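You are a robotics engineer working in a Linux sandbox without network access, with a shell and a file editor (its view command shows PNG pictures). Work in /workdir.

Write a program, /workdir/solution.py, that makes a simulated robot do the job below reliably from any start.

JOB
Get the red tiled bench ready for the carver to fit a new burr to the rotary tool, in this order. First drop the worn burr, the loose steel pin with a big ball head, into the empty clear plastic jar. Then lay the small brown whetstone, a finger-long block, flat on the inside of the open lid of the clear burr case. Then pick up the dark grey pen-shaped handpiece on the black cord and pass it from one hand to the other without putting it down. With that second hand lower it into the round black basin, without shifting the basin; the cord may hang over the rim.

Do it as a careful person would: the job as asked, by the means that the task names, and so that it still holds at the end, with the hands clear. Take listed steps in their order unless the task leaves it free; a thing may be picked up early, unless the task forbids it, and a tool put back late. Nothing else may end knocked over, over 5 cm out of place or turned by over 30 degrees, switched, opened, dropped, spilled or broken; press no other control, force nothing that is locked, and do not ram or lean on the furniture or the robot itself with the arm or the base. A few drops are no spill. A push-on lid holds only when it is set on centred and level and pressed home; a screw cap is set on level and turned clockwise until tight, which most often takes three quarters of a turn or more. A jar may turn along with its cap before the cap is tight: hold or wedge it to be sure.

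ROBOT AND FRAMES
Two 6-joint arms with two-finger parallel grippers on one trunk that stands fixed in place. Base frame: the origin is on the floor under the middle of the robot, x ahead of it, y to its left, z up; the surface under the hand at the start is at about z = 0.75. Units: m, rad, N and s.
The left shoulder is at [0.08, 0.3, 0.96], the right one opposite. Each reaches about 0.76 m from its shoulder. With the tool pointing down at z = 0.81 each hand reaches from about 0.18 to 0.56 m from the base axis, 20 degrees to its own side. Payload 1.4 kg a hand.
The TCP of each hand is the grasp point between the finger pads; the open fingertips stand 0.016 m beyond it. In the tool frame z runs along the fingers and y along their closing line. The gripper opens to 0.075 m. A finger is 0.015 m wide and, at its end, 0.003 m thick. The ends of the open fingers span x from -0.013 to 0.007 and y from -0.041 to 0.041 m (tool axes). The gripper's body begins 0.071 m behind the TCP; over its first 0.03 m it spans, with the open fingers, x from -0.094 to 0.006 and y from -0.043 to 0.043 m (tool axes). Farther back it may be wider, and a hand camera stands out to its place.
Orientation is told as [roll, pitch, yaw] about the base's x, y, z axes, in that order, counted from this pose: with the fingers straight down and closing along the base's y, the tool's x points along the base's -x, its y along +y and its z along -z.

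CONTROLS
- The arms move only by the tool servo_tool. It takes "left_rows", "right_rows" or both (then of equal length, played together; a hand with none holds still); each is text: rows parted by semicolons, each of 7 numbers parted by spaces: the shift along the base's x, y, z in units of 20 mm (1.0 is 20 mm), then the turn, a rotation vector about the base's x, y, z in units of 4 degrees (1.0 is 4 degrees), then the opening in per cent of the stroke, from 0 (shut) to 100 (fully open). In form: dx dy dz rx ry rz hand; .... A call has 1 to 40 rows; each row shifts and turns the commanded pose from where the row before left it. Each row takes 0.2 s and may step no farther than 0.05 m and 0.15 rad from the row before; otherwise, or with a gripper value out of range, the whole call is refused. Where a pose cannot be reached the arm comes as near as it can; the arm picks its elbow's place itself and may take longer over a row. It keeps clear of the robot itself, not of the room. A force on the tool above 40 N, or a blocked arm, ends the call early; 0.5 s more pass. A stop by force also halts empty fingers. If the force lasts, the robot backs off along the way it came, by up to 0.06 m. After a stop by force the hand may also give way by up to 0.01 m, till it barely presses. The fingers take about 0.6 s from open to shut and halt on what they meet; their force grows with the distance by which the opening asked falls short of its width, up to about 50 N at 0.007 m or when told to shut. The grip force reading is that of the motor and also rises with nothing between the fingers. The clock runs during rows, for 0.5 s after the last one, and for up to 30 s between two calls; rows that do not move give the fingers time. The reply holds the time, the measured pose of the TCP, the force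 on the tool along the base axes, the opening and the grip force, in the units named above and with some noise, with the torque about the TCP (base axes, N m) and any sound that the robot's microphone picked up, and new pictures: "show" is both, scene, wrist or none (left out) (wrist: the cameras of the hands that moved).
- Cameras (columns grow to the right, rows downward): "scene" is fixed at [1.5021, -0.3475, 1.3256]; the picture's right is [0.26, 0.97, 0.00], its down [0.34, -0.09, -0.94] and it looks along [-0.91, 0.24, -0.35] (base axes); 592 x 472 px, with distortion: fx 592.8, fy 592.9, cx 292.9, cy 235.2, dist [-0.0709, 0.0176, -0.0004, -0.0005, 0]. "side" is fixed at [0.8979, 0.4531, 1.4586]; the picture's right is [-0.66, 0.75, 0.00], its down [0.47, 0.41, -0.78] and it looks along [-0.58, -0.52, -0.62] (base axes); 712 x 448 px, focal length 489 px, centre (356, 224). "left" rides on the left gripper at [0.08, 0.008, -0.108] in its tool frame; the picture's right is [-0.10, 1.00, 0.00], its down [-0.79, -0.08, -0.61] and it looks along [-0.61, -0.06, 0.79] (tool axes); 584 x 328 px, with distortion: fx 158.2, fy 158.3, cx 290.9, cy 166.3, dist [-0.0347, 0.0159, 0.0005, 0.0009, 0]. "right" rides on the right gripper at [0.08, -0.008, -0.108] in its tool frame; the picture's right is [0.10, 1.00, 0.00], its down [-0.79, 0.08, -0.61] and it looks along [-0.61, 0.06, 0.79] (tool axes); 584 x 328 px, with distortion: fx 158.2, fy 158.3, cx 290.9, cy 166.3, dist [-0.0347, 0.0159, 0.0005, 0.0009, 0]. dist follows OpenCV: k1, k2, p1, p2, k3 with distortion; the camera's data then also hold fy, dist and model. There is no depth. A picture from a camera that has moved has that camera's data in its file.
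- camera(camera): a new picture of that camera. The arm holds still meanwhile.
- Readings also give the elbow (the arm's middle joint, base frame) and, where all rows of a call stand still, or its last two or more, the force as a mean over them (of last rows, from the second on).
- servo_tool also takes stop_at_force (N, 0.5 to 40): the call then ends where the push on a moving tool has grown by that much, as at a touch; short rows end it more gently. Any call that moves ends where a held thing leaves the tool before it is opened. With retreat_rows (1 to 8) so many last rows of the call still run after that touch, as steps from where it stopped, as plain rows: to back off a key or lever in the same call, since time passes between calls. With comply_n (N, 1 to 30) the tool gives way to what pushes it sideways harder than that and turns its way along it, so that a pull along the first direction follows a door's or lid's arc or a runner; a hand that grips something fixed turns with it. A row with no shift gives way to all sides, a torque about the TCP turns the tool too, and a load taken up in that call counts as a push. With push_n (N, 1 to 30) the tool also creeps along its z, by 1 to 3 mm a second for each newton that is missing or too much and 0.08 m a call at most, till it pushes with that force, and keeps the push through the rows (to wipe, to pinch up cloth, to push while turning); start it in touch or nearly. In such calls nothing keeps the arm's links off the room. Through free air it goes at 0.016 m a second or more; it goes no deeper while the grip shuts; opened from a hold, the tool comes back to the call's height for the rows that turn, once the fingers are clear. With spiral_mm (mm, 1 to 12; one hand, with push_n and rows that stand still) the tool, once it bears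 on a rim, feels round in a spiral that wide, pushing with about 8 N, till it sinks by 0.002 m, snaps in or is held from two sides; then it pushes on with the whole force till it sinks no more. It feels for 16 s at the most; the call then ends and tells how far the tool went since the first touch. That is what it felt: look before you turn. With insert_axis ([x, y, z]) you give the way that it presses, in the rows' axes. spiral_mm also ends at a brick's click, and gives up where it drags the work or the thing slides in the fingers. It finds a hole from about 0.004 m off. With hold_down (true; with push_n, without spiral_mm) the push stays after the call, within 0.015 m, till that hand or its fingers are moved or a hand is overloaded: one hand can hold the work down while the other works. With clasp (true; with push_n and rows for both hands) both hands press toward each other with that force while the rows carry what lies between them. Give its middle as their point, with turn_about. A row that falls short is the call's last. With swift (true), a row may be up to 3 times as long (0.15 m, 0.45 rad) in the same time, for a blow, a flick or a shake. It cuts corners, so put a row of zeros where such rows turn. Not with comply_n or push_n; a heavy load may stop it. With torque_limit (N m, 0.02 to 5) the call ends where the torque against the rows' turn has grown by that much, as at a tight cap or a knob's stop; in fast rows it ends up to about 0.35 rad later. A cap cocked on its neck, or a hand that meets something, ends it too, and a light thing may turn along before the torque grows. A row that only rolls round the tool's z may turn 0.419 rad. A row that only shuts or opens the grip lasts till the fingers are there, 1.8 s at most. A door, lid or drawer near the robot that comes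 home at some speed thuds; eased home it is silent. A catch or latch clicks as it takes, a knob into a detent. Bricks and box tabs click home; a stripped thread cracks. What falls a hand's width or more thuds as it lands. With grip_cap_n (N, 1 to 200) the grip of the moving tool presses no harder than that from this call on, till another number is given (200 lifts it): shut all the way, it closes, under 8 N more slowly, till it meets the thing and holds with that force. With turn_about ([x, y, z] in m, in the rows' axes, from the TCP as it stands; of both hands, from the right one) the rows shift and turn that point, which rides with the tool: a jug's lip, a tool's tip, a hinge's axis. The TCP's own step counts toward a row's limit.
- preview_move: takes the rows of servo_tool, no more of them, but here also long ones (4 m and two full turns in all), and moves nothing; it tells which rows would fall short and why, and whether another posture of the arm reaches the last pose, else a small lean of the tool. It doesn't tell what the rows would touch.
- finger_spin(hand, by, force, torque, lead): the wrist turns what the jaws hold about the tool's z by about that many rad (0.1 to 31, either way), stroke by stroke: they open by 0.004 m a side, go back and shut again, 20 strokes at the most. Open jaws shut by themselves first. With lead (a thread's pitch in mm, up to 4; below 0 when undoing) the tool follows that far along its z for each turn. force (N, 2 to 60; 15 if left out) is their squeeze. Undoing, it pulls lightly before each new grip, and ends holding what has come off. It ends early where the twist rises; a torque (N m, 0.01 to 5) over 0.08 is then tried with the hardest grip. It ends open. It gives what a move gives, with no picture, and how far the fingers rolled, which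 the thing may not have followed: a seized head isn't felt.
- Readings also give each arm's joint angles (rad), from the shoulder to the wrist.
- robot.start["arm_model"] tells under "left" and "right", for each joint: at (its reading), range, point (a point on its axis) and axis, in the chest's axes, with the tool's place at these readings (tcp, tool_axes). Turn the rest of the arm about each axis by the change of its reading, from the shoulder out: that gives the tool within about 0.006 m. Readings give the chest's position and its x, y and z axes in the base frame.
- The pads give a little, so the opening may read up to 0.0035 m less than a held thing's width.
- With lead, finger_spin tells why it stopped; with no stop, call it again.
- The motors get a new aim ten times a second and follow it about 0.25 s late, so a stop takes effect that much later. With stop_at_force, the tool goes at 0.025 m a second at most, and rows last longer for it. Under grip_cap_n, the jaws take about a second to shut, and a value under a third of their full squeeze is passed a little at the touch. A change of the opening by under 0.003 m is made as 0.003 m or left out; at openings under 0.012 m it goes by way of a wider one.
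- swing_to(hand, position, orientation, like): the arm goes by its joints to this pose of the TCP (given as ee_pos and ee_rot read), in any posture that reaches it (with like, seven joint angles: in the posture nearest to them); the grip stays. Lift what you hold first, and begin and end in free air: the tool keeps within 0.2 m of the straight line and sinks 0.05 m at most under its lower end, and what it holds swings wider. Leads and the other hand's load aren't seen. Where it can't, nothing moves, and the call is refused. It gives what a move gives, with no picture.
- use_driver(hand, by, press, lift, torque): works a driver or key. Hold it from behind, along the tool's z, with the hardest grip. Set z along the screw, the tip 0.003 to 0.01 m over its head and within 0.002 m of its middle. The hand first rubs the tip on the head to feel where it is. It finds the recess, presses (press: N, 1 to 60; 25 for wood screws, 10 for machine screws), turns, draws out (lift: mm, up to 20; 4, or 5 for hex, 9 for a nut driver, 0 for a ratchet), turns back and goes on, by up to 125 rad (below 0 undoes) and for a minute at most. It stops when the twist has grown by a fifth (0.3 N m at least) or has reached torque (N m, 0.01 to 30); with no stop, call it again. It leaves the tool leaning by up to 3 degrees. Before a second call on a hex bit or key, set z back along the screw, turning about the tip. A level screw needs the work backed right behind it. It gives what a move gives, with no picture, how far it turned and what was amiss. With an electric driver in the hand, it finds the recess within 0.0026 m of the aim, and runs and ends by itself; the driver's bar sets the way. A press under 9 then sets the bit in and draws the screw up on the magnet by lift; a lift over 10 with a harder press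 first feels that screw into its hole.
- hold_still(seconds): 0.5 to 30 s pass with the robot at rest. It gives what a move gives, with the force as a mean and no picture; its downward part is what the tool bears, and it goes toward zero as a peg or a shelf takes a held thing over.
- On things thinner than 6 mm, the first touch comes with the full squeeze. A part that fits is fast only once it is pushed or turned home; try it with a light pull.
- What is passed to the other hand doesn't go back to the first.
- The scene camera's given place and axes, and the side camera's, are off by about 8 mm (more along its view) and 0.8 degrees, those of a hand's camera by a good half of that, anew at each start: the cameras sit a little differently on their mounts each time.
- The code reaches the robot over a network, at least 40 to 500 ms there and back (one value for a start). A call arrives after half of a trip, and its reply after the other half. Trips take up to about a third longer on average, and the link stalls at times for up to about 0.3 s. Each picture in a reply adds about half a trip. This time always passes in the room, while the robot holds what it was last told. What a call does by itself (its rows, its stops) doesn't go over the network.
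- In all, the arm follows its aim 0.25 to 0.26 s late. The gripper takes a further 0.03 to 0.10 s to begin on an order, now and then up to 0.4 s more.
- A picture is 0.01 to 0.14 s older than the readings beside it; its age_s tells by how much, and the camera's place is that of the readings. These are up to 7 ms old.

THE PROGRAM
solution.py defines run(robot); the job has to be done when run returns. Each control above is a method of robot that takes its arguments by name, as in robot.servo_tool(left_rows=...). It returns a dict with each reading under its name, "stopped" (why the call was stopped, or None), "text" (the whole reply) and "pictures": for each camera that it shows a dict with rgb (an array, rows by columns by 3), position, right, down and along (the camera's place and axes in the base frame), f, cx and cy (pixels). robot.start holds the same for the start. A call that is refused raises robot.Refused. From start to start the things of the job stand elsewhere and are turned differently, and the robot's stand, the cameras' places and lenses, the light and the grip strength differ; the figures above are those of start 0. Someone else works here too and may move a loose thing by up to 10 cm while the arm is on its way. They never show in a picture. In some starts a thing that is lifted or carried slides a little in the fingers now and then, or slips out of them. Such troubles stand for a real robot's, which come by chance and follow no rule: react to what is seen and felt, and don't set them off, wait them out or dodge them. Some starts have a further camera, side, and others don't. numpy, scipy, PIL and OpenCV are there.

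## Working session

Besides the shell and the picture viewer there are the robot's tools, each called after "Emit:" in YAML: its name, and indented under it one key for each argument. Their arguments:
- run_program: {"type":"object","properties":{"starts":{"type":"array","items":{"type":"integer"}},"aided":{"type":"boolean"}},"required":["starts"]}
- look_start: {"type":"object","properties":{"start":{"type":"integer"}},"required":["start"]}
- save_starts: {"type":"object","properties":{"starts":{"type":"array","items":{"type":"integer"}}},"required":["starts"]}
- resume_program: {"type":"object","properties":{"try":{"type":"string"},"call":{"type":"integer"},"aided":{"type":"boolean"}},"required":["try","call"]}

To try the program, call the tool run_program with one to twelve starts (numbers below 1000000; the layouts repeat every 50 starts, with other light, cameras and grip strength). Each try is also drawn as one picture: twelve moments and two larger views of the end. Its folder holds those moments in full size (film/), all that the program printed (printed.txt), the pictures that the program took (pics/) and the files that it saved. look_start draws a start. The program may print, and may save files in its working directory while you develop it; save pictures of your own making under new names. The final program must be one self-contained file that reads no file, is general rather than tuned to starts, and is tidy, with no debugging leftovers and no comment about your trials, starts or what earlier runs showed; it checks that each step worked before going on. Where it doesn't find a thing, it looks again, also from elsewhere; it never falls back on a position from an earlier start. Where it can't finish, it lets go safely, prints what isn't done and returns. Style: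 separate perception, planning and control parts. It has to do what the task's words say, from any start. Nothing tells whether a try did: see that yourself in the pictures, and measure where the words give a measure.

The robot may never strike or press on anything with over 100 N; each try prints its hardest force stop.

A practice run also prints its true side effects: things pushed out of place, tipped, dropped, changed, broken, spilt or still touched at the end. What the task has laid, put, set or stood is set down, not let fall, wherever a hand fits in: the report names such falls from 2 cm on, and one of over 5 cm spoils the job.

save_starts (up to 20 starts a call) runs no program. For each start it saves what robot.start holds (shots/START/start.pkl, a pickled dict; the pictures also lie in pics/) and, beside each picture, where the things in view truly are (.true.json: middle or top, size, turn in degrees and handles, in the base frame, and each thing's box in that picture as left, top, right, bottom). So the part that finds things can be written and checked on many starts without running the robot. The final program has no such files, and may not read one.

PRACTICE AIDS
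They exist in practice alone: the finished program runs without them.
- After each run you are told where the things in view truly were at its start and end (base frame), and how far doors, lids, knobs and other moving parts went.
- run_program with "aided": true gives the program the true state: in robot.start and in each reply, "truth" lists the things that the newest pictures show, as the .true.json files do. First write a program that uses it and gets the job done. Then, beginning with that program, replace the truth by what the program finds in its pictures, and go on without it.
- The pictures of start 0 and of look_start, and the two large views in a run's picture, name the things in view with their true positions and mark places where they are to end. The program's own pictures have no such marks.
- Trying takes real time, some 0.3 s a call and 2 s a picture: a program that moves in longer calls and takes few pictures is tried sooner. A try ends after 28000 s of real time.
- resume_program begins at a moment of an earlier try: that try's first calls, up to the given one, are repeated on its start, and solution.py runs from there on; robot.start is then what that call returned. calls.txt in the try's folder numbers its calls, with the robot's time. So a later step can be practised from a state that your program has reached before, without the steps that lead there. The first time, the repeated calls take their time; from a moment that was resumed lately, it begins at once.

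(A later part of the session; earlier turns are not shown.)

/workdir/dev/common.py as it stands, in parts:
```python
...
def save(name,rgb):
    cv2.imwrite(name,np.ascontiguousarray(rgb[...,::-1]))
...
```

Emit:
run_program:
  starts: [36,37,38,39,40,41]

```text
start 36: the program ran to its end; ended at 245 s after 161 calls; force stops 0; side effects: none; picture: runs/024_start36/film.png
truly, at the start (base frame, m): round burr middle [0.406, -0.07, 0.753], turned -90.0 degrees; plastic jar top [0.5, -0.25, 0.753], turned -90.0 degrees; small whetstone middle [0.33, 0.438, 0.757], turned 26.0 degrees; burr case lid top [0.513, 0.33, 0.754], turned -90.0 degrees; rotary handpiece middle [0.54, -0.11, 0.763], turned -90.0 degrees; black rubber basin top [0.52, 0.12, 0.754], turned -90.0 degrees; plastic jar middle [0.5, -0.25, 0.797], turned -90.0 degrees; collet ring middle [0.541, -0.11, 0.763], turned to 0.0 degrees (shut 0.0, open 60.0); handpiece rest middle [0.66, -0.35, 0.765], turned -90.0 degrees; handpiece cord middle [0.696, -0.187, 0.757]; black rubber basin middle [0.52, 0.12, 0.786], turned -90.0 degrees; burr case lid middle [0.513, 0.33, 0.753], turned to 180.0 degrees (shut 0.0, open 180.0); large whetstone middle [0.68, -0.58, 0.764], turned -10.0 degrees; needle burr middle [0.593, 0.281, 0.772], turned -90.0 degrees; burr rack middle [0.58, 0.33, 0.762], turned to 38.7 degrees (shut 0.0, open 75.0); drum burr middle [0.593, 0.321, 0.772], turned -90.0 degrees
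truly, at the end (base frame, m): round burr middle [0.495, -0.246, 0.757], turned 103.0 degrees; plastic jar top [0.5, -0.25, 0.753], turned -90.0 degrees; small whetstone middle [0.506, 0.33, 0.761], turned -89.0 degrees; burr case lid top [0.512, 0.33, 0.754], turned -90.0 degrees; rotary handpiece middle [0.524, 0.124, 0.785], turned -39.0 degrees; black rubber basin top [0.52, 0.12, 0.754], turned -90.0 degrees; glue bottle middle [0.45, 0.55, 0.799], turned -90.0 degrees; plastic jar middle [0.5, -0.25, 0.797], turned -90.0 degrees; marking scriber middle [0.38, 0.633, 0.759], turned -90.0 degrees; burr case lid middle [0.511, 0.33, 0.753], turned to 180.0 degrees (shut 0.0, open 180.0); needle burr middle [0.59, 0.368, 0.77], turned -90.0 degrees; ball burr middle [0.59, 0.374, 0.77], turned -90.0 degrees; drum burr middle [0.592, 0.38, 0.772], turned -90.0 degrees; flame burr middle [0.589, 0.356, 0.77], turned -90.0 degrees; burr rack middle [0.579, 0.33, 0.762], turned to 37.4 degrees (shut 0.0, open 75.0); cone burr middle [0.592, 0.362, 0.772], turned -90.0 degrees
truly, parts that move: collet ring turns from 0 (shut) to 60 (open) degrees: 0 at the start, 0 to 0 on the way, 0 at the end; burr case lid turns from 0 (shut) to 180 (open) degrees: 180 at the start, 180 to 180 on the way, 180 at the end; burr rack turns from 0 (shut) to 75 (open) degrees: 38.7 at the start, 37.4 to 38.7 on the way, 37.4 at the end; speed dial turns from 0 (shut) to 270 (open) degrees: 0 at the start, 0 to 0 on the way, 0 at the end; power switch turns from -14 (shut) to 14 (open) degrees: -14 at the start, -14 to -14 on the way, -14 at the end; direction switch slides from 0 (shut) to 16 (open) mm: 0 at the start, 0 to 0 on the way, 0 at the end; burr case lid turns from 0 (shut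) to 180 (open) degrees: 180 at the start, 180 to 180 on the way, 180 at the end; burr case lid turns from 0 (shut) to 180 (open) degrees: 180 at the start, 180 to 180 on the way, 180 at the end
Done.

start 37: the program ran to its end; ended at 269 s after 158 calls; force stops 0; side effects: none; picture: runs/024_start37/film.png
truly, at the start (base frame, m): round burr middle [0.356, -0.07, 0.753], turned -90.0 degrees; plastic jar top [0.45, -0.25, 0.753], turned -90.0 degrees; small whetstone middle [0.313, 0.396, 0.757], turned 146.0 degrees; burr case lid top [0.463, 0.33, 0.754], turned -90.0 degrees; rotary handpiece middle [0.49, -0.11, 0.763], turned -90.0 degrees; black rubber basin top [0.47, 0.12, 0.754], turned -90.0 degrees; plastic jar middle [0.45, -0.25, 0.797], turned -90.0 degrees; collet ring middle [0.491, -0.11, 0.763], turned to 0.0 degrees (shut 0.0, open 60.0); handpiece rest middle [0.61, -0.35, 0.765], turned -90.0 degrees; handpiece cord middle [0.646, -0.187, 0.757]; black rubber basin middle [0.47, 0.12, 0.786], turned -90.0 degrees; burr case lid middle [0.463, 0.33, 0.753], turned to 180.0 degrees (shut 0.0, open 180.0); large whetstone middle [0.63, -0.58, 0.764], turned -10.0 degrees; power switch middle [0.787, -0.316, 0.842], turned to -14.0 degrees (shut -14.0, open 14.0); ball burr middle [0.542, 0.287, 0.771], turned -90.0 degrees; direction switch middle [0.786, -0.368, 0.845], slid to 0.0 (shut 0.0, open 0.016)
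truly, at the end (base frame, m): round burr middle [0.445, -0.244, 0.757], turned 113.0 degrees; plastic jar top [0.45, -0.25, 0.753], turned -90.0 degrees; small whetstone middle [0.461, 0.329, 0.761], turned 91.0 degrees; burr case lid top [0.463, 0.33, 0.754], turned -90.0 degrees; rotary handpiece middle [0.477, 0.122, 0.785], turned 12.0 degrees; black rubber basin top [0.47, 0.12, 0.754], turned -90.0 degrees; glue bottle middle [0.4, 0.55, 0.799], turned -90.0 degrees; burr case lid middle [0.462, 0.33, 0.753], turned to 180.0 degrees (shut 0.0, open 180.0); plastic jar middle [0.45, -0.25, 0.797], turned -90.0 degrees; marking scriber middle [0.33, 0.633, 0.759], turned -90.0 degrees; ball burr middle [0.541, 0.374, 0.771], turned -90.0 degrees; drum burr middle [0.543, 0.379, 0.772], turned -90.0 degrees; flame burr middle [0.54, 0.356, 0.77], turned -90.0 degrees; cone burr middle [0.543, 0.362, 0.772], turned -90.0 degrees; drum burr middle [0.539, 0.35, 0.77], turned -90.0 degrees; burr rack middle [0.529, 0.33, 0.762], turned to 38.6 degrees (shut 0.0, open 75.0)
truly, parts that move: collet ring turns from 0 (shut) to 60 (open) degrees: 0 at the start, 0 to 0 on the way, -0 at the end; burr case lid turns from 0 (shut) to 180 (open) degrees: 180 at the start, 180 to 180 on the way, 180 at the end; power switch turns from -14 (shut) to 14 (open) degrees: -14 at the start, -14 to -14 on the way, -14 at the end; direction switch slides from 0 (shut) to 16 (open) mm: 0 at the start, 0 to 0 on the way, 0 at the end; burr rack turns from 0 (shut) to 75 (open) degrees: 38.7 at the start, 38.6 to 38.7 on the way, 38.6 at the end; speed dial turns from 0 (shut) to 270 (open) degrees: 0 at the start, 0 to 0 on the way, 0 at the end; burr case lid turns from 0 (shut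) to 180 (open) degrees: 180 at the start, 180 to 180 on the way, 180 at the end
Done.

start 38: the program ran to its end; ended at 274 s after 163 calls; force stops 0; side effects: none; picture: runs/024_start38/film.png
truly, at the start (base frame, m): round burr middle [0.406, -0.17, 0.753], turned -90.0 degrees; plastic jar top [0.5, -0.35, 0.753], turned -90.0 degrees; small whetstone middle [0.409, 0.246, 0.757], turned -44.0 degrees; burr case lid top [0.513, 0.23, 0.754], turned -90.0 degrees; rotary handpiece middle [0.54, -0.21, 0.763], turned -90.0 degrees; black rubber basin top [0.52, 0.02, 0.754], turned -90.0 degrees; glue bottle middle [0.45, 0.45, 0.799], turned -90.0 degrees; burr case lid middle [0.513, 0.23, 0.753], turned to 180.0 degrees (shut 0.0, open 180.0); plastic jar middle [0.5, -0.35, 0.797], turned -90.0 degrees; marking scriber middle [0.38, 0.533, 0.759], turned -90.0 degrees; drum burr middle [0.593, 0.279, 0.772], turned -90.0 degrees; drum burr middle [0.59, 0.25, 0.77], turned -90.0 degrees; burr rack middle [0.58, 0.23, 0.762], turned to 38.7 degrees (shut 0.0, open 75.0); drum burr middle [0.593, 0.221, 0.772], turned -90.0 degrees; flame burr middle [0.593, 0.198, 0.772], turned -90.0 degrees; ball burr middle [0.592, 0.186, 0.771], turned -90.0 degrees
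truly, at the end (base frame, m): round burr middle [0.495, -0.352, 0.757], turned -95.0 degrees; plastic jar top [0.5, -0.35, 0.753], turned -90.0 degrees; small whetstone middle [0.512, 0.231, 0.761], turned -87.0 degrees; burr case lid top [0.515, 0.23, 0.754], turned -90.0 degrees; rotary handpiece middle [0.523, 0.02, 0.785], turned 15.0 degrees; black rubber basin top [0.52, 0.02, 0.754], turned -90.0 degrees; glue bottle middle [0.45, 0.45, 0.799], turned -90.0 degrees; marking scriber middle [0.38, 0.533, 0.759], turned -90.0 degrees; plastic jar middle [0.5, -0.35, 0.797], turned -90.0 degrees; burr case lid middle [0.515, 0.23, 0.753], turned to 180.0 degrees (shut 0.0, open 180.0); drum burr middle [0.596, 0.279, 0.772], turned -90.0 degrees; needle burr middle [0.594, 0.268, 0.771], turned -90.0 degrees; ball burr middle [0.594, 0.273, 0.771], turned -90.0 degrees; cone burr middle [0.596, 0.262, 0.772], turned -90.0 degrees; flame burr middle [0.593, 0.256, 0.77], turned -90.0 degrees; drum burr middle [0.592, 0.25, 0.77], turned -90.0 degrees
truly, parts that move: burr case lid turns from 0 (shut) to 180 (open) degrees: 180 at the start, 180 to 180 on the way, 180 at the end; burr rack turns from 0 (shut) to 75 (open) degrees: 38.7 at the start, 38.4 to 38.7 on the way, 38.4 at the end; collet ring turns from 0 (shut) to 60 (open) degrees: 0 at the start, 0 to 0 on the way, 0 at the end; power switch turns from -14 (shut) to 14 (open) degrees: -14 at the start, -14 to -14 on the way, -14 at the end; direction switch slides from 0 (shut) to 16 (open) mm: 0 at the start, 0 to 0 on the way, 0 at the end; burr case lid turns from 0 (shut) to 180 (open) degrees: 180 at the start, 180 to 180 on the way, 180 at the end
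Done.

start 39: the program ran to its end; ended at 249 s after 162 calls; force stops 0; side effects: none; picture: runs/024_start39/film.png
truly, at the start (base frame, m): round burr middle [0.406, -0.12, 0.753], turned -90.0 degrees; plastic jar top [0.5, -0.3, 0.753], turned -90.0 degrees; small whetstone middle [0.381, 0.388, 0.757], turned -98.0 degrees; burr case lid top [0.513, 0.28, 0.754], turned -90.0 degrees; rotary handpiece middle [0.54, -0.16, 0.763], turned -90.0 degrees; black rubber basin top [0.52, 0.07, 0.754], turned -90.0 degrees; plastic jar middle [0.5, -0.3, 0.797], turned -90.0 degrees; collet ring middle [0.541, -0.16, 0.763], turned to 0.0 degrees (shut 0.0, open 60.0); handpiece rest middle [0.66, -0.4, 0.765], turned -90.0 degrees; handpiece cord middle [0.696, -0.237, 0.757]; black rubber basin middle [0.52, 0.07, 0.786], turned -90.0 degrees; burr case lid middle [0.513, 0.28, 0.753], turned to 180.0 degrees (shut 0.0, open 180.0); pale stick offcut middle [0.786, -0.158, 0.756], turned -68.0 degrees; needle burr middle [0.593, 0.231, 0.772], turned -90.0 degrees; ball burr middle [0.592, 0.237, 0.771], turned -90.0 degrees; drum burr middle [0.589, 0.242, 0.769], turned -90.0 degrees
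truly, at the end (base frame, m): plastic jar top [0.499, -0.3, 0.753], turned -90.0 degrees; small whetstone middle [0.508, 0.28, 0.761], turned -92.0 degrees; burr case lid top [0.513, 0.28, 0.754], turned -90.0 degrees; rotary handpiece middle [0.528, 0.071, 0.785], turned 11.0 degrees; black rubber basin top [0.52, 0.07, 0.754], turned -90.0 degrees; glue bottle middle [0.45, 0.5, 0.799], turned -90.0 degrees; plastic jar middle [0.499, -0.3, 0.797], turned -90.0 degrees; marking scriber middle [0.38, 0.583, 0.759], turned -90.0 degrees; burr case lid middle [0.512, 0.28, 0.753], turned to 180.0 degrees (shut 0.0, open 180.0); needle burr middle [0.591, 0.318, 0.771], turned -90.0 degrees; drum burr middle [0.593, 0.329, 0.772], turned -90.0 degrees; ball burr middle [0.591, 0.324, 0.771], turned -90.0 degrees; flame burr middle [0.59, 0.306, 0.77], turned -90.0 degrees; cone burr middle [0.593, 0.312, 0.772], turned -90.0 degrees; drum burr middle [0.589, 0.3, 0.77], turned -90.0 degrees; burr rack middle [0.579, 0.28, 0.762], turned to 38.6 degrees (shut 0.0, open 75.0)
truly, parts that move: collet ring turns from 0 (shut) to 60 (open) degrees: 0 at the start, 0 to 0 on the way, 0 at the end; burr case lid turns from 0 (shut) to 180 (open) degrees: 180 at the start, 180 to 180 on the way, 180 at the end; power switch turns from -14 (shut) to 14 (open) degrees: -14 at the start, -14 to -14 on the way, -14 at the end; direction switch slides from 0 (shut) to 16 (open) mm: 0 at the start, 0 to 0 on the way, 0 at the end; speed dial turns from 0 (shut) to 270 (open) degrees: 0 at the start, 0 to 0 on the way, 0 at the end; burr rack turns from 0 (shut) to 75 (open) degrees: 38.7 at the start, 38.6 to 38.7 on the way, 38.6 at the end; burr case lid turns from 0 (shut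) to 180 (open) degrees: 180 at the start, 180 to 180 on the way, 180 at the end
Done.

start 40: the program ran to its end; ended at 308 s after 192 calls; force stops 0; side effects: none; picture: runs/024_start40/film.png
truly, at the start (base frame, m): round burr middle [0.406, -0.12, 0.753], turned -90.0 degrees; plastic jar top [0.5, -0.3, 0.753], turned -90.0 degrees; small whetstone middle [0.379, 0.33, 0.757], turned 61.0 degrees; burr case lid top [0.513, 0.28, 0.754], turned -90.0 degrees; rotary handpiece middle [0.54, -0.16, 0.763], turned -90.0 degrees; black rubber basin top [0.52, 0.07, 0.754], turned -90.0 degrees; plastic jar middle [0.5, -0.3, 0.797], turned -90.0 degrees; burr case lid middle [0.513, 0.28, 0.753], turned to 180.0 degrees (shut 0.0, open 180.0); burr rack middle [0.58, 0.28, 0.762], turned to 38.7 degrees (shut 0.0, open 75.0); needle burr middle [0.593, 0.289, 0.772], turned -90.0 degrees; cone burr middle [0.593, 0.312, 0.772], turned -90.0 degrees; drum burr middle [0.593, 0.329, 0.772], turned -90.0 degrees; drum burr middle [0.593, 0.271, 0.772], turned -90.0 degrees; glue bottle middle [0.45, 0.5, 0.799], turned -90.0 degrees; flame burr middle [0.593, 0.248, 0.772], turned -90.0 degrees; drum burr middle [0.589, 0.242, 0.769], turned -90.0 degrees
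truly, at the end (base frame, m): round burr middle [0.496, -0.302, 0.757], turned -90.0 degrees; plastic jar top [0.5, -0.3, 0.753], turned -90.0 degrees; small whetstone middle [0.513, 0.281, 0.761], turned -88.0 degrees; burr case lid top [0.513, 0.28, 0.754], turned -90.0 degrees; rotary handpiece middle [0.529, 0.068, 0.786], turned 28.0 degrees; black rubber basin top [0.521, 0.071, 0.754], turned -91.0 degrees; glue bottle middle [0.45, 0.5, 0.799], turned -90.0 degrees; plastic jar middle [0.5, -0.3, 0.797], turned -90.0 degrees; marking scriber middle [0.38, 0.583, 0.759], turned -90.0 degrees; burr case lid middle [0.513, 0.28, 0.753], turned to 180.0 degrees (shut 0.0, open 180.0); needle burr middle [0.591, 0.318, 0.771], turned -90.0 degrees; drum burr middle [0.594, 0.329, 0.772], turned -90.0 degrees; ball burr middle [0.591, 0.323, 0.771], turned -90.0 degrees; flame burr middle [0.591, 0.306, 0.77], turned -90.0 degrees; cone burr middle [0.594, 0.312, 0.772], turned -90.0 degrees; drum burr middle [0.59, 0.3, 0.77], turned -90.0 degrees
truly, parts that move: burr case lid turns from 0 (shut) to 180 (open) degrees: 180 at the start, 180 to 180 on the way, 180 at the end; burr rack turns from 0 (shut) to 75 (open) degrees: 38.7 at the start, 38.5 to 38.7 on the way, 38.5 at the end; collet ring turns from 0 (shut) to 60 (open) degrees: 0 at the start, 0 to 0 on the way, 0 at the end; power switch turns from -14 (shut) to 14 (open) degrees: -14 at the start, -14 to -14 on the way, -14 at the end; direction switch slides from 0 (shut) to 16 (open) mm: 0 at the start, 0 to 0 on the way, 0 at the end; burr case lid turns from 0 (shut) to 180 (open) degrees: 180 at the start, 180 to 180 on the way, 180 at the end
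Setback in laying the whetstone on the lid: the left arm stopped: stopped in row 6 (left hand): the held thing left the tool; the commanded pose is now the measured one.
Done.

start 41: the program ran to its end; ended at 273 s after 162 calls; force stops 0; side effects: none; picture: runs/024_start41/film.png
truly, at the start (base frame, m): round burr middle [0.406, -0.17, 0.753], turned -90.0 degrees; plastic jar top [0.5, -0.35, 0.753], turned -90.0 degrees; small whetstone middle [0.346, 0.056, 0.757], turned 171.0 degrees; burr case lid top [0.513, 0.23, 0.754], turned -90.0 degrees; rotary handpiece middle [0.54, -0.21, 0.763], turned -90.0 degrees; black rubber basin top [0.52, 0.02, 0.754], turned -90.0 degrees; glue bottle middle [0.45, 0.45, 0.799], turned -90.0 degrees; burr case lid middle [0.513, 0.23, 0.753], turned to 180.0 degrees (shut 0.0, open 180.0); plastic jar middle [0.5, -0.35, 0.797], turned -90.0 degrees; collet ring middle [0.541, -0.21, 0.763], turned to 0.0 degrees (shut 0.0, open 60.0); marking scriber middle [0.38, 0.533, 0.759], turned -90.0 degrees; needle burr middle [0.591, 0.268, 0.771], turned -90.0 degrees; ball burr middle [0.591, 0.273, 0.771], turned -90.0 degrees; drum burr middle [0.593, 0.279, 0.772], turned -90.0 degrees; flame burr middle [0.59, 0.256, 0.77], turned -90.0 degrees; cone burr middle [0.593, 0.262, 0.772], turned -90.0 degrees
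truly, at the end (base frame, m): round burr middle [0.495, -0.349, 0.757], turned -98.0 degrees; plastic jar top [0.5, -0.35, 0.753], turned -90.0 degrees; small whetstone middle [0.512, 0.228, 0.761], turned 90.0 degrees; burr case lid top [0.516, 0.23, 0.754], turned -90.0 degrees; rotary handpiece middle [0.523, 0.021, 0.784], turned 27.0 degrees; black rubber basin top [0.52, 0.02, 0.754], turned -90.0 degrees; glue bottle middle [0.45, 0.45, 0.799], turned -90.0 degrees; marking scriber middle [0.38, 0.533, 0.759], turned -90.0 degrees; plastic jar middle [0.5, -0.35, 0.797], turned -90.0 degrees; burr case lid middle [0.516, 0.23, 0.753], turned to 180.0 degrees (shut 0.0, open 180.0); drum burr middle [0.596, 0.279, 0.772], turned -90.0 degrees; needle burr middle [0.594, 0.267, 0.771], turned -89.0 degrees; ball burr middle [0.594, 0.273, 0.771], turned -90.0 degrees; cone burr middle [0.596, 0.261, 0.772], turned -90.0 degrees; flame burr middle [0.593, 0.256, 0.77], turned -90.0 degrees; drum burr middle [0.593, 0.25, 0.77], turned -90.0 degrees
truly, parts that move: burr case lid turns from 0 (shut) to 180 (open) degrees: 180 at the start, 180 to 180 on the way, 180 at the end; collet ring turns from 0 (shut) to 60 (open) degrees: 0 at the start, 0 to 0.1 on the way, -0 at the end; power switch turns from -14 (shut) to 14 (open) degrees: -14 at the start, -14 to -14 on the way, -14 at the end; burr rack turns from 0 (shut) to 75 (open) degrees: 38.7 at the start, 38.6 to 38.7 on the way, 38.6 at the end; direction switch slides from 0 (shut) to 16 (open) mm: 0 at the start, 0 to 0 on the way, 0 at the end; burr case lid turns from 0 (shut) to 180 (open) degrees: 180 at the start, 180 to 180 on the way, 180 at the end
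Done.
```

View /workdir/runs/024_start39/film.png

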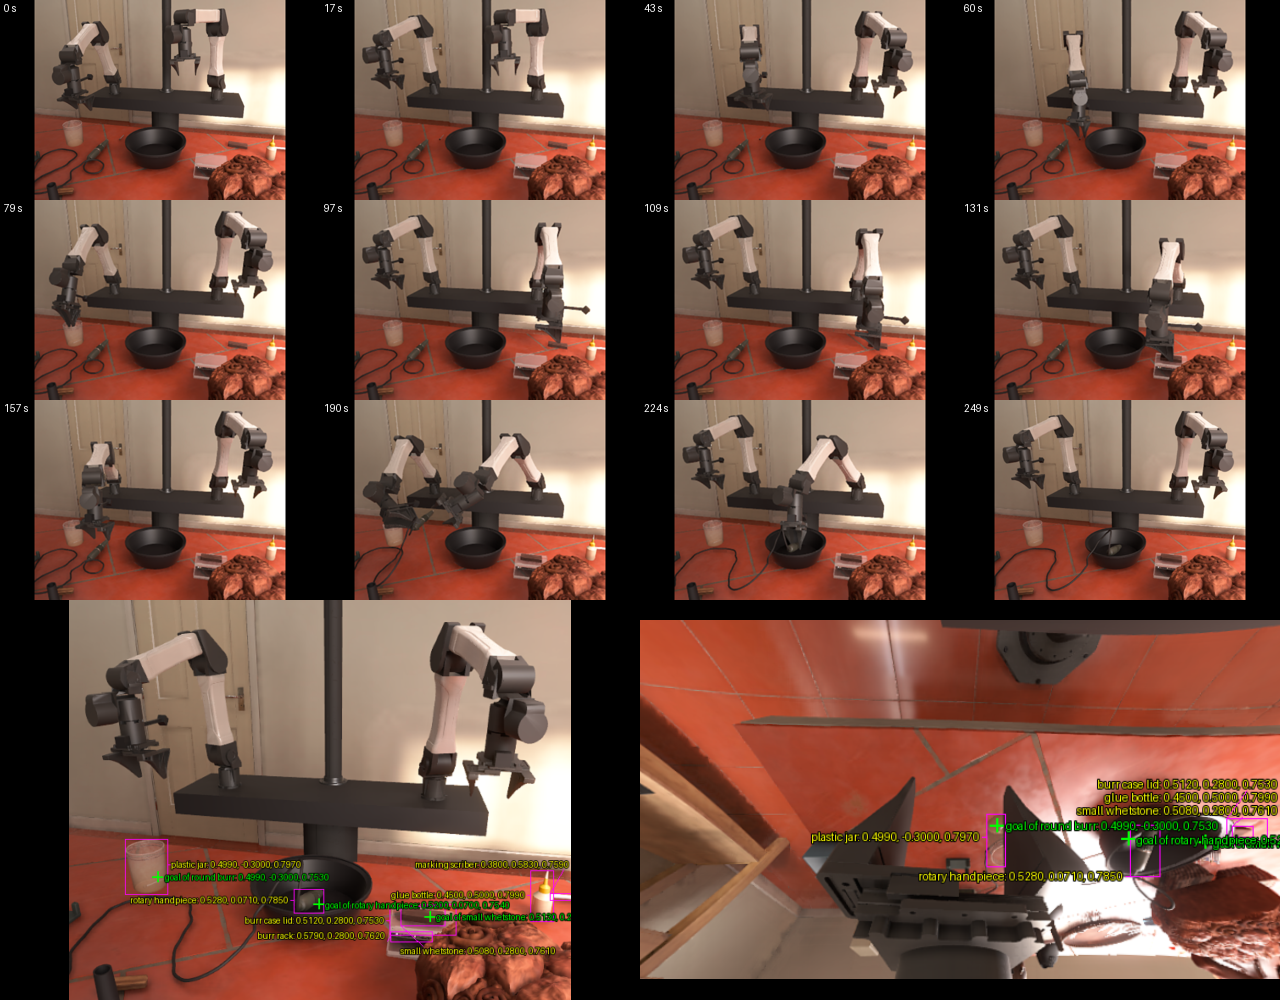

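View /workdir/runs/024_start40/film.png

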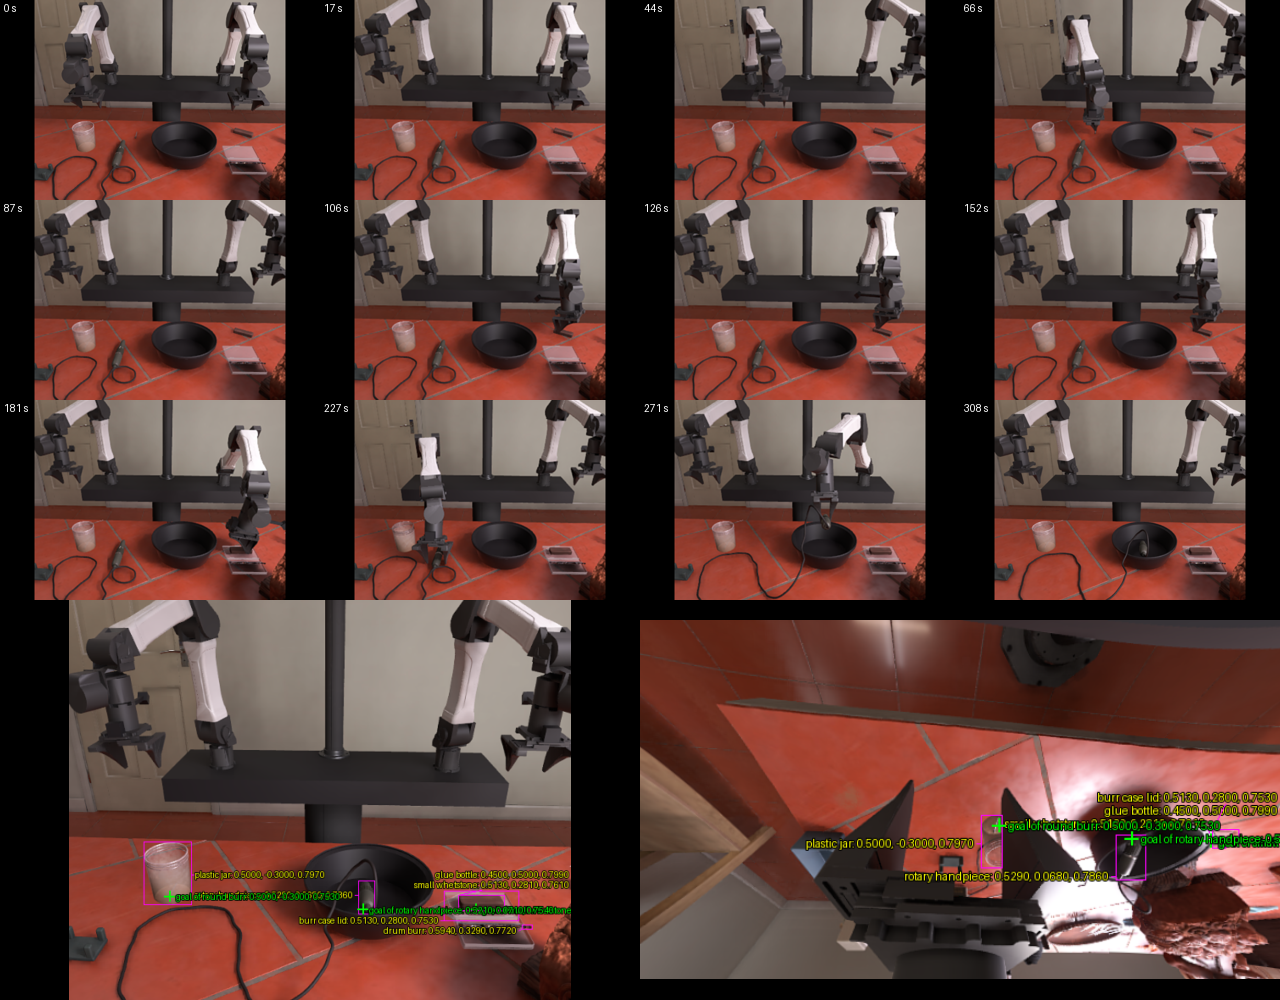

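```bash
cd /workdir && ls runs/024_start39 runs/024_start39/pics | head -80; cut -c1-110 runs/024_start39/calls.txt | grep -n camera | head -50
```

```text
runs/024_start39:
calls.txt
film
film.png
pics
printed.txt
solution.py

runs/024_start39/pics:
000_left.json
000_left.png
000_right.json
000_right.png
000_scene.json
000_scene.png
000_side.json
000_side.png
003_right.json
003_right.png
006_right.json
006_right.png
008_right.json
008_right.png
011_right.json
011_right.png
016_left.json
016_left.png
019_left.json
019_left.png
021_left.json
021_left.png
024_left.json
024_left.png
028_right.json
028_right.png
030_right.json
030_right.png
047_right.json
047_right.png
051_right.json
051_right.png
053_right.json
053_right.png
056_right.json
056_right.png
060_right.json
060_right.png
064_right.json
064_right.png
069_left.json
069_left.png
070_left.json
070_left.png
073_left.json
073_left.png
076_left.json
076_left.png
089_left.json
089_left.png
092_left.json
092_left.png
095_left.json
095_left.png
097_left.json
097_left.png
100_left.json
100_left.png
112_left.json
112_left.png
118_left.json
118_left.png
122_right.json
122_right.png
124_right.json
124_right.png
139_right.json
139_right.png
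143_right.json
143_right.png
151_left.json
3:3 3.5 s camera
5:5 6.1 s camera
7:7 8.7 s camera
9:9 11.3 s camera
13:13 19.6 s camera
15:15 22.1 s camera
17:17 24.7 s camera
19:19 27.3 s camera
22:22 43.0 s camera
24:24 45.8 s camera
38:38 62.2 s camera
41:41 66.2 s camera
43:43 70.8 s camera
45:45 72.6 s camera
49:49 76.9 s camera
52:52 80.5 s camera
56:56 89.5 s camera
57:57 89.8 s camera
59:59 92.4 s camera
61:61 97.5 s camera
72:72 110.5 s camera
75:75 114.4 s camera
77:77 117.2 s camera
79:79 119.0 s camera
82:82 122.3 s camera
92:92 133.3 s camera
97:97 144.1 s camera
100:100 152.1 s camera
102:102 154.8 s camera
115:115 171.3 s camera
118:118 175.6 s camera
125:125 192.1 s camera
127:127 194.2 s camera
129:129 196.1 s camera
137:137 212.5 s camera
139:139 213.8 s camera
161:161 243.9 s camera
```

```bash
cd /workdir && python3 - <<'E'
from PIL import Image
ims=[Image.open(f'runs/024_start39/pics/{n}_right.png').convert('RGB').crop((150,60,430,328)).resize((560,536),Image.LANCZOS) for n in ('060','064')]
o=Image.new('RGB',(1120,536))
for i,m in enumerate(ims): o.paste(m,(560*i,0))
o.save('dev/chk39.png')
E
```

```text
(no output)
```

View /workdir/dev/chk39.png

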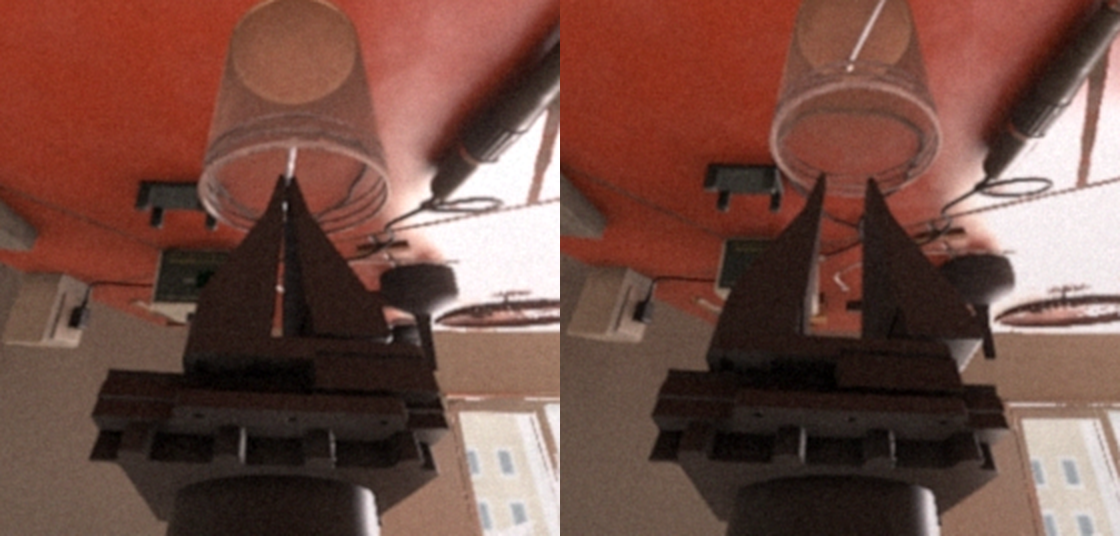

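Emit:
run_program:
  starts: [42,43,44,45,46,47]

```text
start 42: the program ran to its end; ended at 322 s after 166 calls; force stops 0; side effects: none; picture: runs/025_start42/film.png
truly, at the start (base frame, m): round burr middle [0.456, -0.17, 0.753], turned -90.0 degrees; plastic jar top [0.55, -0.35, 0.753], turned -90.0 degrees; small whetstone middle [0.405, 0.278, 0.757], turned 70.0 degrees; burr case lid top [0.563, 0.23, 0.754], turned -90.0 degrees; rotary handpiece middle [0.59, -0.21, 0.763], turned -90.0 degrees; black rubber basin top [0.57, 0.02, 0.754], turned -90.0 degrees; plastic jar middle [0.55, -0.35, 0.797], turned -90.0 degrees; glue bottle middle [0.5, 0.45, 0.799], turned -90.0 degrees; burr case lid middle [0.563, 0.23, 0.753], turned to 180.0 degrees (shut 0.0, open 180.0); collet ring middle [0.591, -0.21, 0.763], turned to 0.0 degrees (shut 0.0, open 60.0); burr rack middle [0.63, 0.23, 0.762], turned to 38.7 degrees (shut 0.0, open 75.0); drum burr middle [0.643, 0.279, 0.772], turned -90.0 degrees; drum burr middle [0.643, 0.221, 0.772], turned -90.0 degrees; burr case middle [0.64, 0.23, 0.756], turned -90.0 degrees; marking scriber middle [0.43, 0.533, 0.759], turned -90.0 degrees; black rubber basin middle [0.57, 0.02, 0.786], turned -90.0 degrees
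truly, at the end (base frame, m): round burr middle [0.546, -0.359, 0.757], turned -85.0 degrees; plastic jar top [0.549, -0.35, 0.753], turned -90.0 degrees; small whetstone middle [0.561, 0.228, 0.761], turned 90.0 degrees; burr case lid top [0.563, 0.23, 0.754], turned -90.0 degrees; rotary handpiece middle [0.576, 0.022, 0.785], turned 15.0 degrees; black rubber basin top [0.57, 0.02, 0.754], turned -90.0 degrees; glue bottle middle [0.5, 0.45, 0.799], turned -90.0 degrees; marking scriber middle [0.43, 0.533, 0.759], turned -90.0 degrees; plastic jar middle [0.549, -0.35, 0.797], turned -90.0 degrees; burr case lid middle [0.563, 0.23, 0.753], turned to 180.0 degrees (shut 0.0, open 180.0); drum burr middle [0.643, 0.279, 0.772], turned -90.0 degrees; needle burr middle [0.641, 0.268, 0.771], turned -90.0 degrees; ball burr middle [0.641, 0.274, 0.771], turned -90.0 degrees; flame burr middle [0.64, 0.256, 0.77], turned -90.0 degrees; cone burr middle [0.643, 0.262, 0.772], turned -90.0 degrees; drum burr middle [0.64, 0.25, 0.77], turned -90.0 degrees
truly, parts that move: burr case lid turns from 0 (shut) to 180 (open) degrees: 180 at the start, 180 to 180 on the way, 180 at the end; collet ring turns from 0 (shut) to 60 (open) degrees: 0 at the start, 0 to 0 on the way, -0 at the end; burr rack turns from 0 (shut) to 75 (open) degrees: 38.7 at the start, 38.6 to 38.7 on the way, 38.6 at the end; power switch turns from -14 (shut) to 14 (open) degrees: -14 at the start, -14 to -14 on the way, -14 at the end; direction switch slides from 0 (shut) to 16 (open) mm: 0 at the start, 0 to 0 on the way, 0 at the end; burr case lid turns from 0 (shut) to 180 (open) degrees: 180 at the start, 180 to 180 on the way, 180 at the end
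Done.

start 43: the program ran to its end; ended at 239 s after 151 calls; force stops 0; side effects: none; picture: runs/025_start43/film.png
truly, at the start (base frame, m): round burr middle [0.406, -0.12, 0.753], turned -90.0 degrees; plastic jar top [0.5, -0.3, 0.753], turned -90.0 degrees; small whetstone middle [0.367, 0.31, 0.757], turned 109.0 degrees; burr case lid top [0.513, 0.28, 0.754], turned -90.0 degrees; rotary handpiece middle [0.54, -0.16, 0.763], turned -90.0 degrees; black rubber basin top [0.52, 0.07, 0.754], turned -90.0 degrees; plastic jar middle [0.5, -0.3, 0.797], turned -90.0 degrees; burr case lid middle [0.513, 0.28, 0.753], turned to 180.0 degrees (shut 0.0, open 180.0); burr rack middle [0.58, 0.28, 0.762], turned to 38.7 degrees (shut 0.0, open 75.0); needle burr middle [0.593, 0.289, 0.772], turned -90.0 degrees; cone burr middle [0.593, 0.312, 0.772], turned -90.0 degrees; ball burr middle [0.591, 0.324, 0.771], turned -90.0 degrees; drum burr middle [0.593, 0.271, 0.772], turned -90.0 degrees; drum burr middle [0.593, 0.329, 0.772], turned -90.0 degrees; flame burr middle [0.593, 0.248, 0.772], turned -90.0 degrees; drum burr middle [0.589, 0.242, 0.769], turned -90.0 degrees
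truly, at the end (base frame, m): round burr middle [0.494, -0.296, 0.757], turned -90.0 degrees; plastic jar top [0.5, -0.3, 0.753], turned -90.0 degrees; small whetstone middle [0.511, 0.281, 0.761], turned 88.0 degrees; burr case lid top [0.513, 0.28, 0.754], turned -90.0 degrees; rotary handpiece middle [0.527, 0.071, 0.786], turned 22.0 degrees; black rubber basin top [0.52, 0.07, 0.754], turned -90.0 degrees; glue bottle middle [0.45, 0.5, 0.799], turned -90.0 degrees; plastic jar middle [0.5, -0.3, 0.797], turned -90.0 degrees; burr case lid middle [0.512, 0.28, 0.753], turned to 180.0 degrees (shut 0.0, open 180.0); needle burr middle [0.591, 0.318, 0.77], turned -90.0 degrees; drum burr middle [0.593, 0.329, 0.772], turned -90.0 degrees; ball burr middle [0.591, 0.323, 0.77], turned -90.0 degrees; flame burr middle [0.59, 0.306, 0.77], turned -90.0 degrees; cone burr middle [0.593, 0.312, 0.772], turned -90.0 degrees; drum burr middle [0.59, 0.3, 0.769], turned -90.0 degrees; burr rack middle [0.58, 0.28, 0.762], turned to 37.6 degrees (shut 0.0, open 75.0)
truly, parts that move: burr case lid turns from 0 (shut) to 180 (open) degrees: 180 at the start, 180 to 180 on the way, 180 at the end; burr rack turns from 0 (shut) to 75 (open) degrees: 38.7 at the start, 37.6 to 38.7 on the way, 37.6 at the end; collet ring turns from 0 (shut) to 60 (open) degrees: 0 at the start, 0 to 0 on the way, -0 at the end; power switch turns from -14 (shut) to 14 (open) degrees: -14 at the start, -14 to -14 on the way, -14 at the end; direction switch slides from 0 (shut) to 16 (open) mm: 0 at the start, 0 to 0 on the way, 0 at the end; burr case lid turns from 0 (shut) to 180 (open) degrees: 180 at the start, 180 to 180 on the way, 180 at the end
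Setback in laying the whetstone on the lid: the left arm stopped: stopped in row 7 (left hand): the held thing left the tool; the commanded pose is now the measured one.
Done.

start 44: the program ran to its end; ended at 252 s after 159 calls; force stops 0; side effects: none; picture: runs/025_start44/film.png
truly, at the start (base frame, m): round burr middle [0.406, -0.12, 0.753], turned -90.0 degrees; plastic jar top [0.5, -0.3, 0.753], turned -90.0 degrees; small whetstone middle [0.384, 0.253, 0.757], turned 165.0 degrees; burr case lid top [0.513, 0.28, 0.754], turned -90.0 degrees; rotary handpiece middle [0.54, -0.16, 0.763], turned -90.0 degrees; black rubber basin top [0.52, 0.07, 0.754], turned -90.0 degrees; plastic jar middle [0.5, -0.3, 0.797], turned -90.0 degrees; burr case lid middle [0.513, 0.28, 0.753], turned to 180.0 degrees (shut 0.0, open 180.0); burr rack middle [0.58, 0.28, 0.762], turned to 38.7 degrees (shut 0.0, open 75.0); flame burr middle [0.59, 0.306, 0.77], turned -90.0 degrees; ball burr middle [0.589, 0.294, 0.769], turned -90.0 degrees; needle burr middle [0.593, 0.289, 0.772], turned -90.0 degrees; drum burr middle [0.59, 0.3, 0.77], turned -90.0 degrees; cone burr middle [0.59, 0.283, 0.77], turned -90.0 degrees; flame burr middle [0.59, 0.277, 0.77], turned -90.0 degrees; cone burr middle [0.593, 0.312, 0.772], turned -90.0 degrees
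truly, at the end (base frame, m): round burr middle [0.495, -0.3, 0.757], turned -102.0 degrees; plastic jar top [0.5, -0.3, 0.753], turned -90.0 degrees; small whetstone middle [0.51, 0.282, 0.761], turned 90.0 degrees; burr case lid top [0.513, 0.28, 0.754], turned -90.0 degrees; rotary handpiece middle [0.521, 0.068, 0.784], turned 26.0 degrees; black rubber basin top [0.52, 0.07, 0.754], turned -90.0 degrees; glue bottle middle [0.45, 0.5, 0.799], turned -90.0 degrees; marking scriber middle [0.38, 0.583, 0.759], turned -90.0 degrees; plastic jar middle [0.5, -0.3, 0.797], turned -90.0 degrees; burr case lid middle [0.513, 0.28, 0.753], turned to 180.0 degrees (shut 0.0, open 180.0); needle burr middle [0.591, 0.318, 0.771], turned -90.0 degrees; drum burr middle [0.593, 0.329, 0.772], turned -90.0 degrees; ball burr middle [0.591, 0.323, 0.771], turned -90.0 degrees; flame burr middle [0.59, 0.306, 0.77], turned -90.0 degrees; cone burr middle [0.593, 0.312, 0.772], turned -90.0 degrees; drum burr middle [0.59, 0.3, 0.77], turned -90.0 degrees
truly, parts that move: burr case lid turns from 0 (shut) to 180 (open) degrees: 180 at the start, 180 to 180 on the way, 180 at the end; burr rack turns from 0 (shut) to 75 (open) degrees: 38.7 at the start, 38.6 to 38.7 on the way, 38.6 at the end; collet ring turns from 0 (shut) to 60 (open) degrees: 0 at the start, 0 to 0 on the way, 0 at the end; power switch turns from -14 (shut) to 14 (open) degrees: -14 at the start, -14 to -14 on the way, -14 at the end; direction switch slides from 0 (shut) to 16 (open) mm: 0 at the start, 0 to 0 on the way, 0 at the end; burr case lid turns from 0 (shut) to 180 (open) degrees: 180 at the start, 180 to 180 on the way, 180 at the end
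Done.

start 45: the program ran to its end; ended at 285 s after 166 calls; force stops 0; side effects: none; picture: runs/025_start45/film.png
truly, at the start (base frame, m): round burr middle [0.406, -0.12, 0.753], turned -90.0 degrees; plastic jar top [0.5, -0.3, 0.753], turned -90.0 degrees; small whetstone middle [0.359, 0.327, 0.757], turned 150.0 degrees; burr case lid top [0.513, 0.28, 0.754], turned -90.0 degrees; rotary handpiece middle [0.54, -0.16, 0.763], turned -90.0 degrees; black rubber basin top [0.52, 0.07, 0.754], turned -90.0 degrees; plastic jar middle [0.5, -0.3, 0.797], turned -90.0 degrees; collet ring middle [0.541, -0.16, 0.763], turned to 0.0 degrees (shut 0.0, open 60.0); handpiece rest middle [0.66, -0.4, 0.765], turned -90.0 degrees; handpiece cord middle [0.696, -0.237, 0.757]; black rubber basin middle [0.52, 0.07, 0.786], turned -90.0 degrees; burr case lid middle [0.513, 0.28, 0.753], turned to 180.0 degrees (shut 0.0, open 180.0); pale stick offcut middle [0.786, -0.158, 0.756], turned -68.0 degrees; power switch middle [0.837, -0.366, 0.842], turned to -14.0 degrees (shut -14.0, open 14.0)
truly, at the end (base frame, m): round burr middle [0.508, -0.311, 0.757], turned 121.0 degrees; plastic jar top [0.5, -0.3, 0.753], turned -90.0 degrees; small whetstone middle [0.509, 0.281, 0.761], turned 91.0 degrees; burr case lid top [0.512, 0.28, 0.754], turned -90.0 degrees; rotary handpiece middle [0.518, 0.07, 0.784], turned -2.0 degrees; black rubber basin top [0.52, 0.07, 0.754], turned -90.0 degrees; glue bottle middle [0.45, 0.5, 0.799], turned -90.0 degrees; marking scriber middle [0.38, 0.583, 0.759], turned -90.0 degrees; plastic jar middle [0.5, -0.3, 0.797], turned -90.0 degrees; burr case lid middle [0.512, 0.28, 0.753],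 turned to 180.0 degrees (shut 0.0, open 180.0); needle burr middle [0.59, 0.318, 0.771], turned -90.0 degrees; drum burr middle [0.592, 0.329, 0.772], turned -90.0 degrees; ball burr middle [0.59, 0.324, 0.771], turned -90.0 degrees; flame burr middle [0.589, 0.306, 0.77], turned -90.0 degrees; cone burr middle [0.592, 0.312, 0.772], turned -90.0 degrees; drum burr middle [0.589, 0.3, 0.77], turned -90.0 degrees
truly, parts that move: collet ring turns from 0 (shut) to 60 (open) degrees: 0 at the start, 0 to 0 on the way, 0 at the end; burr case lid turns from 0 (shut) to 180 (open) degrees: 180 at the start, 180 to 180 on the way, 180 at the end; power switch turns from -14 (shut) to 14 (open) degrees: -14 at the start, -14 to -14 on the way, -14 at the end; direction switch slides from 0 (shut) to 16 (open) mm: 0 at the start, 0 to 0 on the way, 0 at the end; speed dial turns from 0 (shut) to 270 (open) degrees: 0 at the start, 0 to 0 on the way, 0 at the end; burr rack turns from 0 (shut) to 75 (open) degrees: 38.7 at the start, 38.6 to 38.7 on the way, 38.6 at the end; burr case lid turns from 0 (shut) to 180 (open) degrees: 180 at the start, 180 to 180 on the way, 180 at the end; burr case lid turns from 0 (shut) to 180 (open) degrees: 180 at the start, 180 to 180 on the way, 180 at the end
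Done.

start 46: the program ran to its end; ended at 259 s after 153 calls; force stops 0; side effects: none; picture: runs/025_start46/film.png
truly, at the start (base frame, m): round burr middle [0.406, -0.12, 0.753], turned -90.0 degrees; plastic jar top [0.5, -0.3, 0.753], turned -90.0 degrees; small whetstone middle [0.308, 0.274, 0.757], turned -87.0 degrees; burr case lid top [0.513, 0.28, 0.754], turned -90.0 degrees; rotary handpiece middle [0.54, -0.16, 0.763], turned -90.0 degrees; black rubber basin top [0.52, 0.07, 0.754], turned -90.0 degrees; plastic jar middle [0.5, -0.3, 0.797], turned -90.0 degrees; burr case lid middle [0.513, 0.28, 0.753], turned to 180.0 degrees (shut 0.0, open 180.0); burr rack middle [0.58, 0.28, 0.762], turned to 38.7 degrees (shut 0.0, open 75.0); needle burr middle [0.593, 0.289, 0.772], turned -90.0 degrees; ball burr middle [0.589, 0.294, 0.769], turned -90.0 degrees; drum burr middle [0.59, 0.3, 0.77], turned -90.0 degrees; cone burr middle [0.593, 0.312, 0.772], turned -90.0 degrees; ball burr middle [0.591, 0.324, 0.771], turned -90.0 degrees; ball burr middle [0.589, 0.265, 0.769], turned -90.0 degrees; drum burr middle [0.593, 0.271, 0.772], turned -90.0 degrees
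truly, at the end (base frame, m): round burr middle [0.495, -0.302, 0.757], turned -92.0 degrees; plastic jar top [0.5, -0.3, 0.753], turned -90.0 degrees; small whetstone middle [0.509, 0.282, 0.761], turned -88.0 degrees; burr case lid top [0.512, 0.28, 0.754], turned -90.0 degrees; rotary handpiece middle [0.524, 0.071, 0.785], turned -4.0 degrees; black rubber basin top [0.52, 0.07, 0.754], turned -90.0 degrees; glue bottle middle [0.45, 0.5, 0.799], turned -90.0 degrees; plastic jar middle [0.5, -0.3, 0.797], turned -90.0 degrees; burr case lid middle [0.511, 0.28, 0.753], turned to 180.0 degrees (shut 0.0, open 180.0); needle burr middle [0.59, 0.318, 0.771], turned -90.0 degrees; drum burr middle [0.592, 0.329, 0.772], turned -90.0 degrees; ball burr middle [0.59, 0.324, 0.771], turned -90.0 degrees; flame burr middle [0.589, 0.306, 0.77], turned -90.0 degrees; cone burr middle [0.592, 0.312, 0.772], turned -90.0 degrees; drum burr middle [0.588, 0.3, 0.77], turned -90.0 degrees; burr rack middle [0.578, 0.28, 0.762], turned to 38.6 degrees (shut 0.0, open 75.0)
truly, parts that move: burr case lid turns from 0 (shut) to 180 (open) degrees: 180 at the start, 180 to 180 on the way, 180 at the end; burr rack turns from 0 (shut) to 75 (open) degrees: 38.7 at the start, 38.6 to 38.7 on the way, 38.6 at the end; collet ring turns from 0 (shut) to 60 (open) degrees: 0 at the start, 0 to 0 on the way, 0 at the end; power switch turns from -14 (shut) to 14 (open) degrees: -14 at the start, -14 to -14 on the way, -14 at the end; direction switch slides from 0 (shut) to 16 (open) mm: 0 at the start, 0 to 0 on the way, 0 at the end; burr case lid turns from 0 (shut) to 180 (open) degrees: 180 at the start, 180 to 180 on the way, 180 at the end; burr case lid turns from 0 (shut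) to 180 (open) degrees: 180 at the start, 180 to 180 on the way, 180 at the end
Done.

start 47: the program ran to its end; ended at 241 s after 157 calls; force stops 0; side effects: none; picture: runs/025_start47/film.png
truly, at the start (base frame, m): round burr middle [0.406, -0.17, 0.753], turned -90.0 degrees; plastic jar top [0.5, -0.35, 0.753], turned -90.0 degrees; small whetstone middle [0.351, 0.329, 0.757], turned 89.0 degrees; burr case lid top [0.513, 0.23, 0.754], turned -90.0 degrees; rotary handpiece middle [0.54, -0.21, 0.763], turned -90.0 degrees; black rubber basin top [0.52, 0.02, 0.754], turned -90.0 degrees; glue bottle middle [0.45, 0.45, 0.799], turned -90.0 degrees; burr case lid middle [0.513, 0.23, 0.753], turned to 180.0 degrees (shut 0.0, open 180.0); plastic jar middle [0.5, -0.35, 0.797], turned -90.0 degrees; marking scriber middle [0.38, 0.533, 0.759], turned -90.0 degrees; drum burr middle [0.59, 0.25, 0.77], turned -90.0 degrees; burr rack middle [0.58, 0.23, 0.762], turned to 38.7 degrees (shut 0.0, open 75.0); ball burr middle [0.589, 0.244, 0.769], turned -90.0 degrees; drum burr middle [0.593, 0.221, 0.772], turned -90.0 degrees; burr case middle [0.59, 0.23, 0.756], turned -90.0 degrees; black rubber basin middle [0.52, 0.02, 0.786], turned -90.0 degrees
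truly, at the end (base frame, m): round burr middle [0.496, -0.349, 0.757], turned 75.0 degrees; plastic jar top [0.499, -0.35, 0.753], turned -90.0 degrees; small whetstone middle [0.512, 0.23, 0.761], turned 90.0 degrees; burr case lid top [0.515, 0.23, 0.754], turned -90.0 degrees; rotary handpiece middle [0.525, 0.024, 0.785], turned 0.0 degrees; black rubber basin top [0.52, 0.02, 0.754], turned -90.0 degrees; glue bottle middle [0.45, 0.45, 0.799], turned -90.0 degrees; marking scriber middle [0.38, 0.533, 0.759], turned -90.0 degrees; plastic jar middle [0.499, -0.35, 0.797], turned -90.0 degrees; burr case lid middle [0.515, 0.23, 0.753], turned to 180.0 degrees (shut 0.0, open 180.0); drum burr middle [0.596, 0.279, 0.772], turned -90.0 degrees; needle burr middle [0.593, 0.268, 0.771], turned -90.0 degrees; ball burr middle [0.593, 0.273, 0.771], turned -90.0 degrees; cone burr middle [0.596, 0.262, 0.772], turned -90.0 degrees; flame burr middle [0.593, 0.256, 0.77], turned -90.0 degrees; drum burr middle [0.592, 0.25, 0.77], turned -90.0 degrees
truly, parts that move: burr case lid turns from 0 (shut) to 180 (open) degrees: 180 at the start, 180 to 180 on the way, 180 at the end; burr rack turns from 0 (shut) to 75 (open) degrees: 38.7 at the start, 38.6 to 38.7 on the way, 38.6 at the end; collet ring turns from 0 (shut) to 60 (open) degrees: 0 at the start, 0 to 0 on the way, 0 at the end; power switch turns from -14 (shut) to 14 (open) degrees: -14 at the start, -14 to -14 on the way, -14 at the end; direction switch slides from 0 (shut) to 16 (open) mm: 0 at the start, 0 to 0 on the way, 0 at the end; burr case lid turns from 0 (shut) to 180 (open) degrees: 180 at the start, 180 to 180 on the way, 180 at the end
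Done.
```

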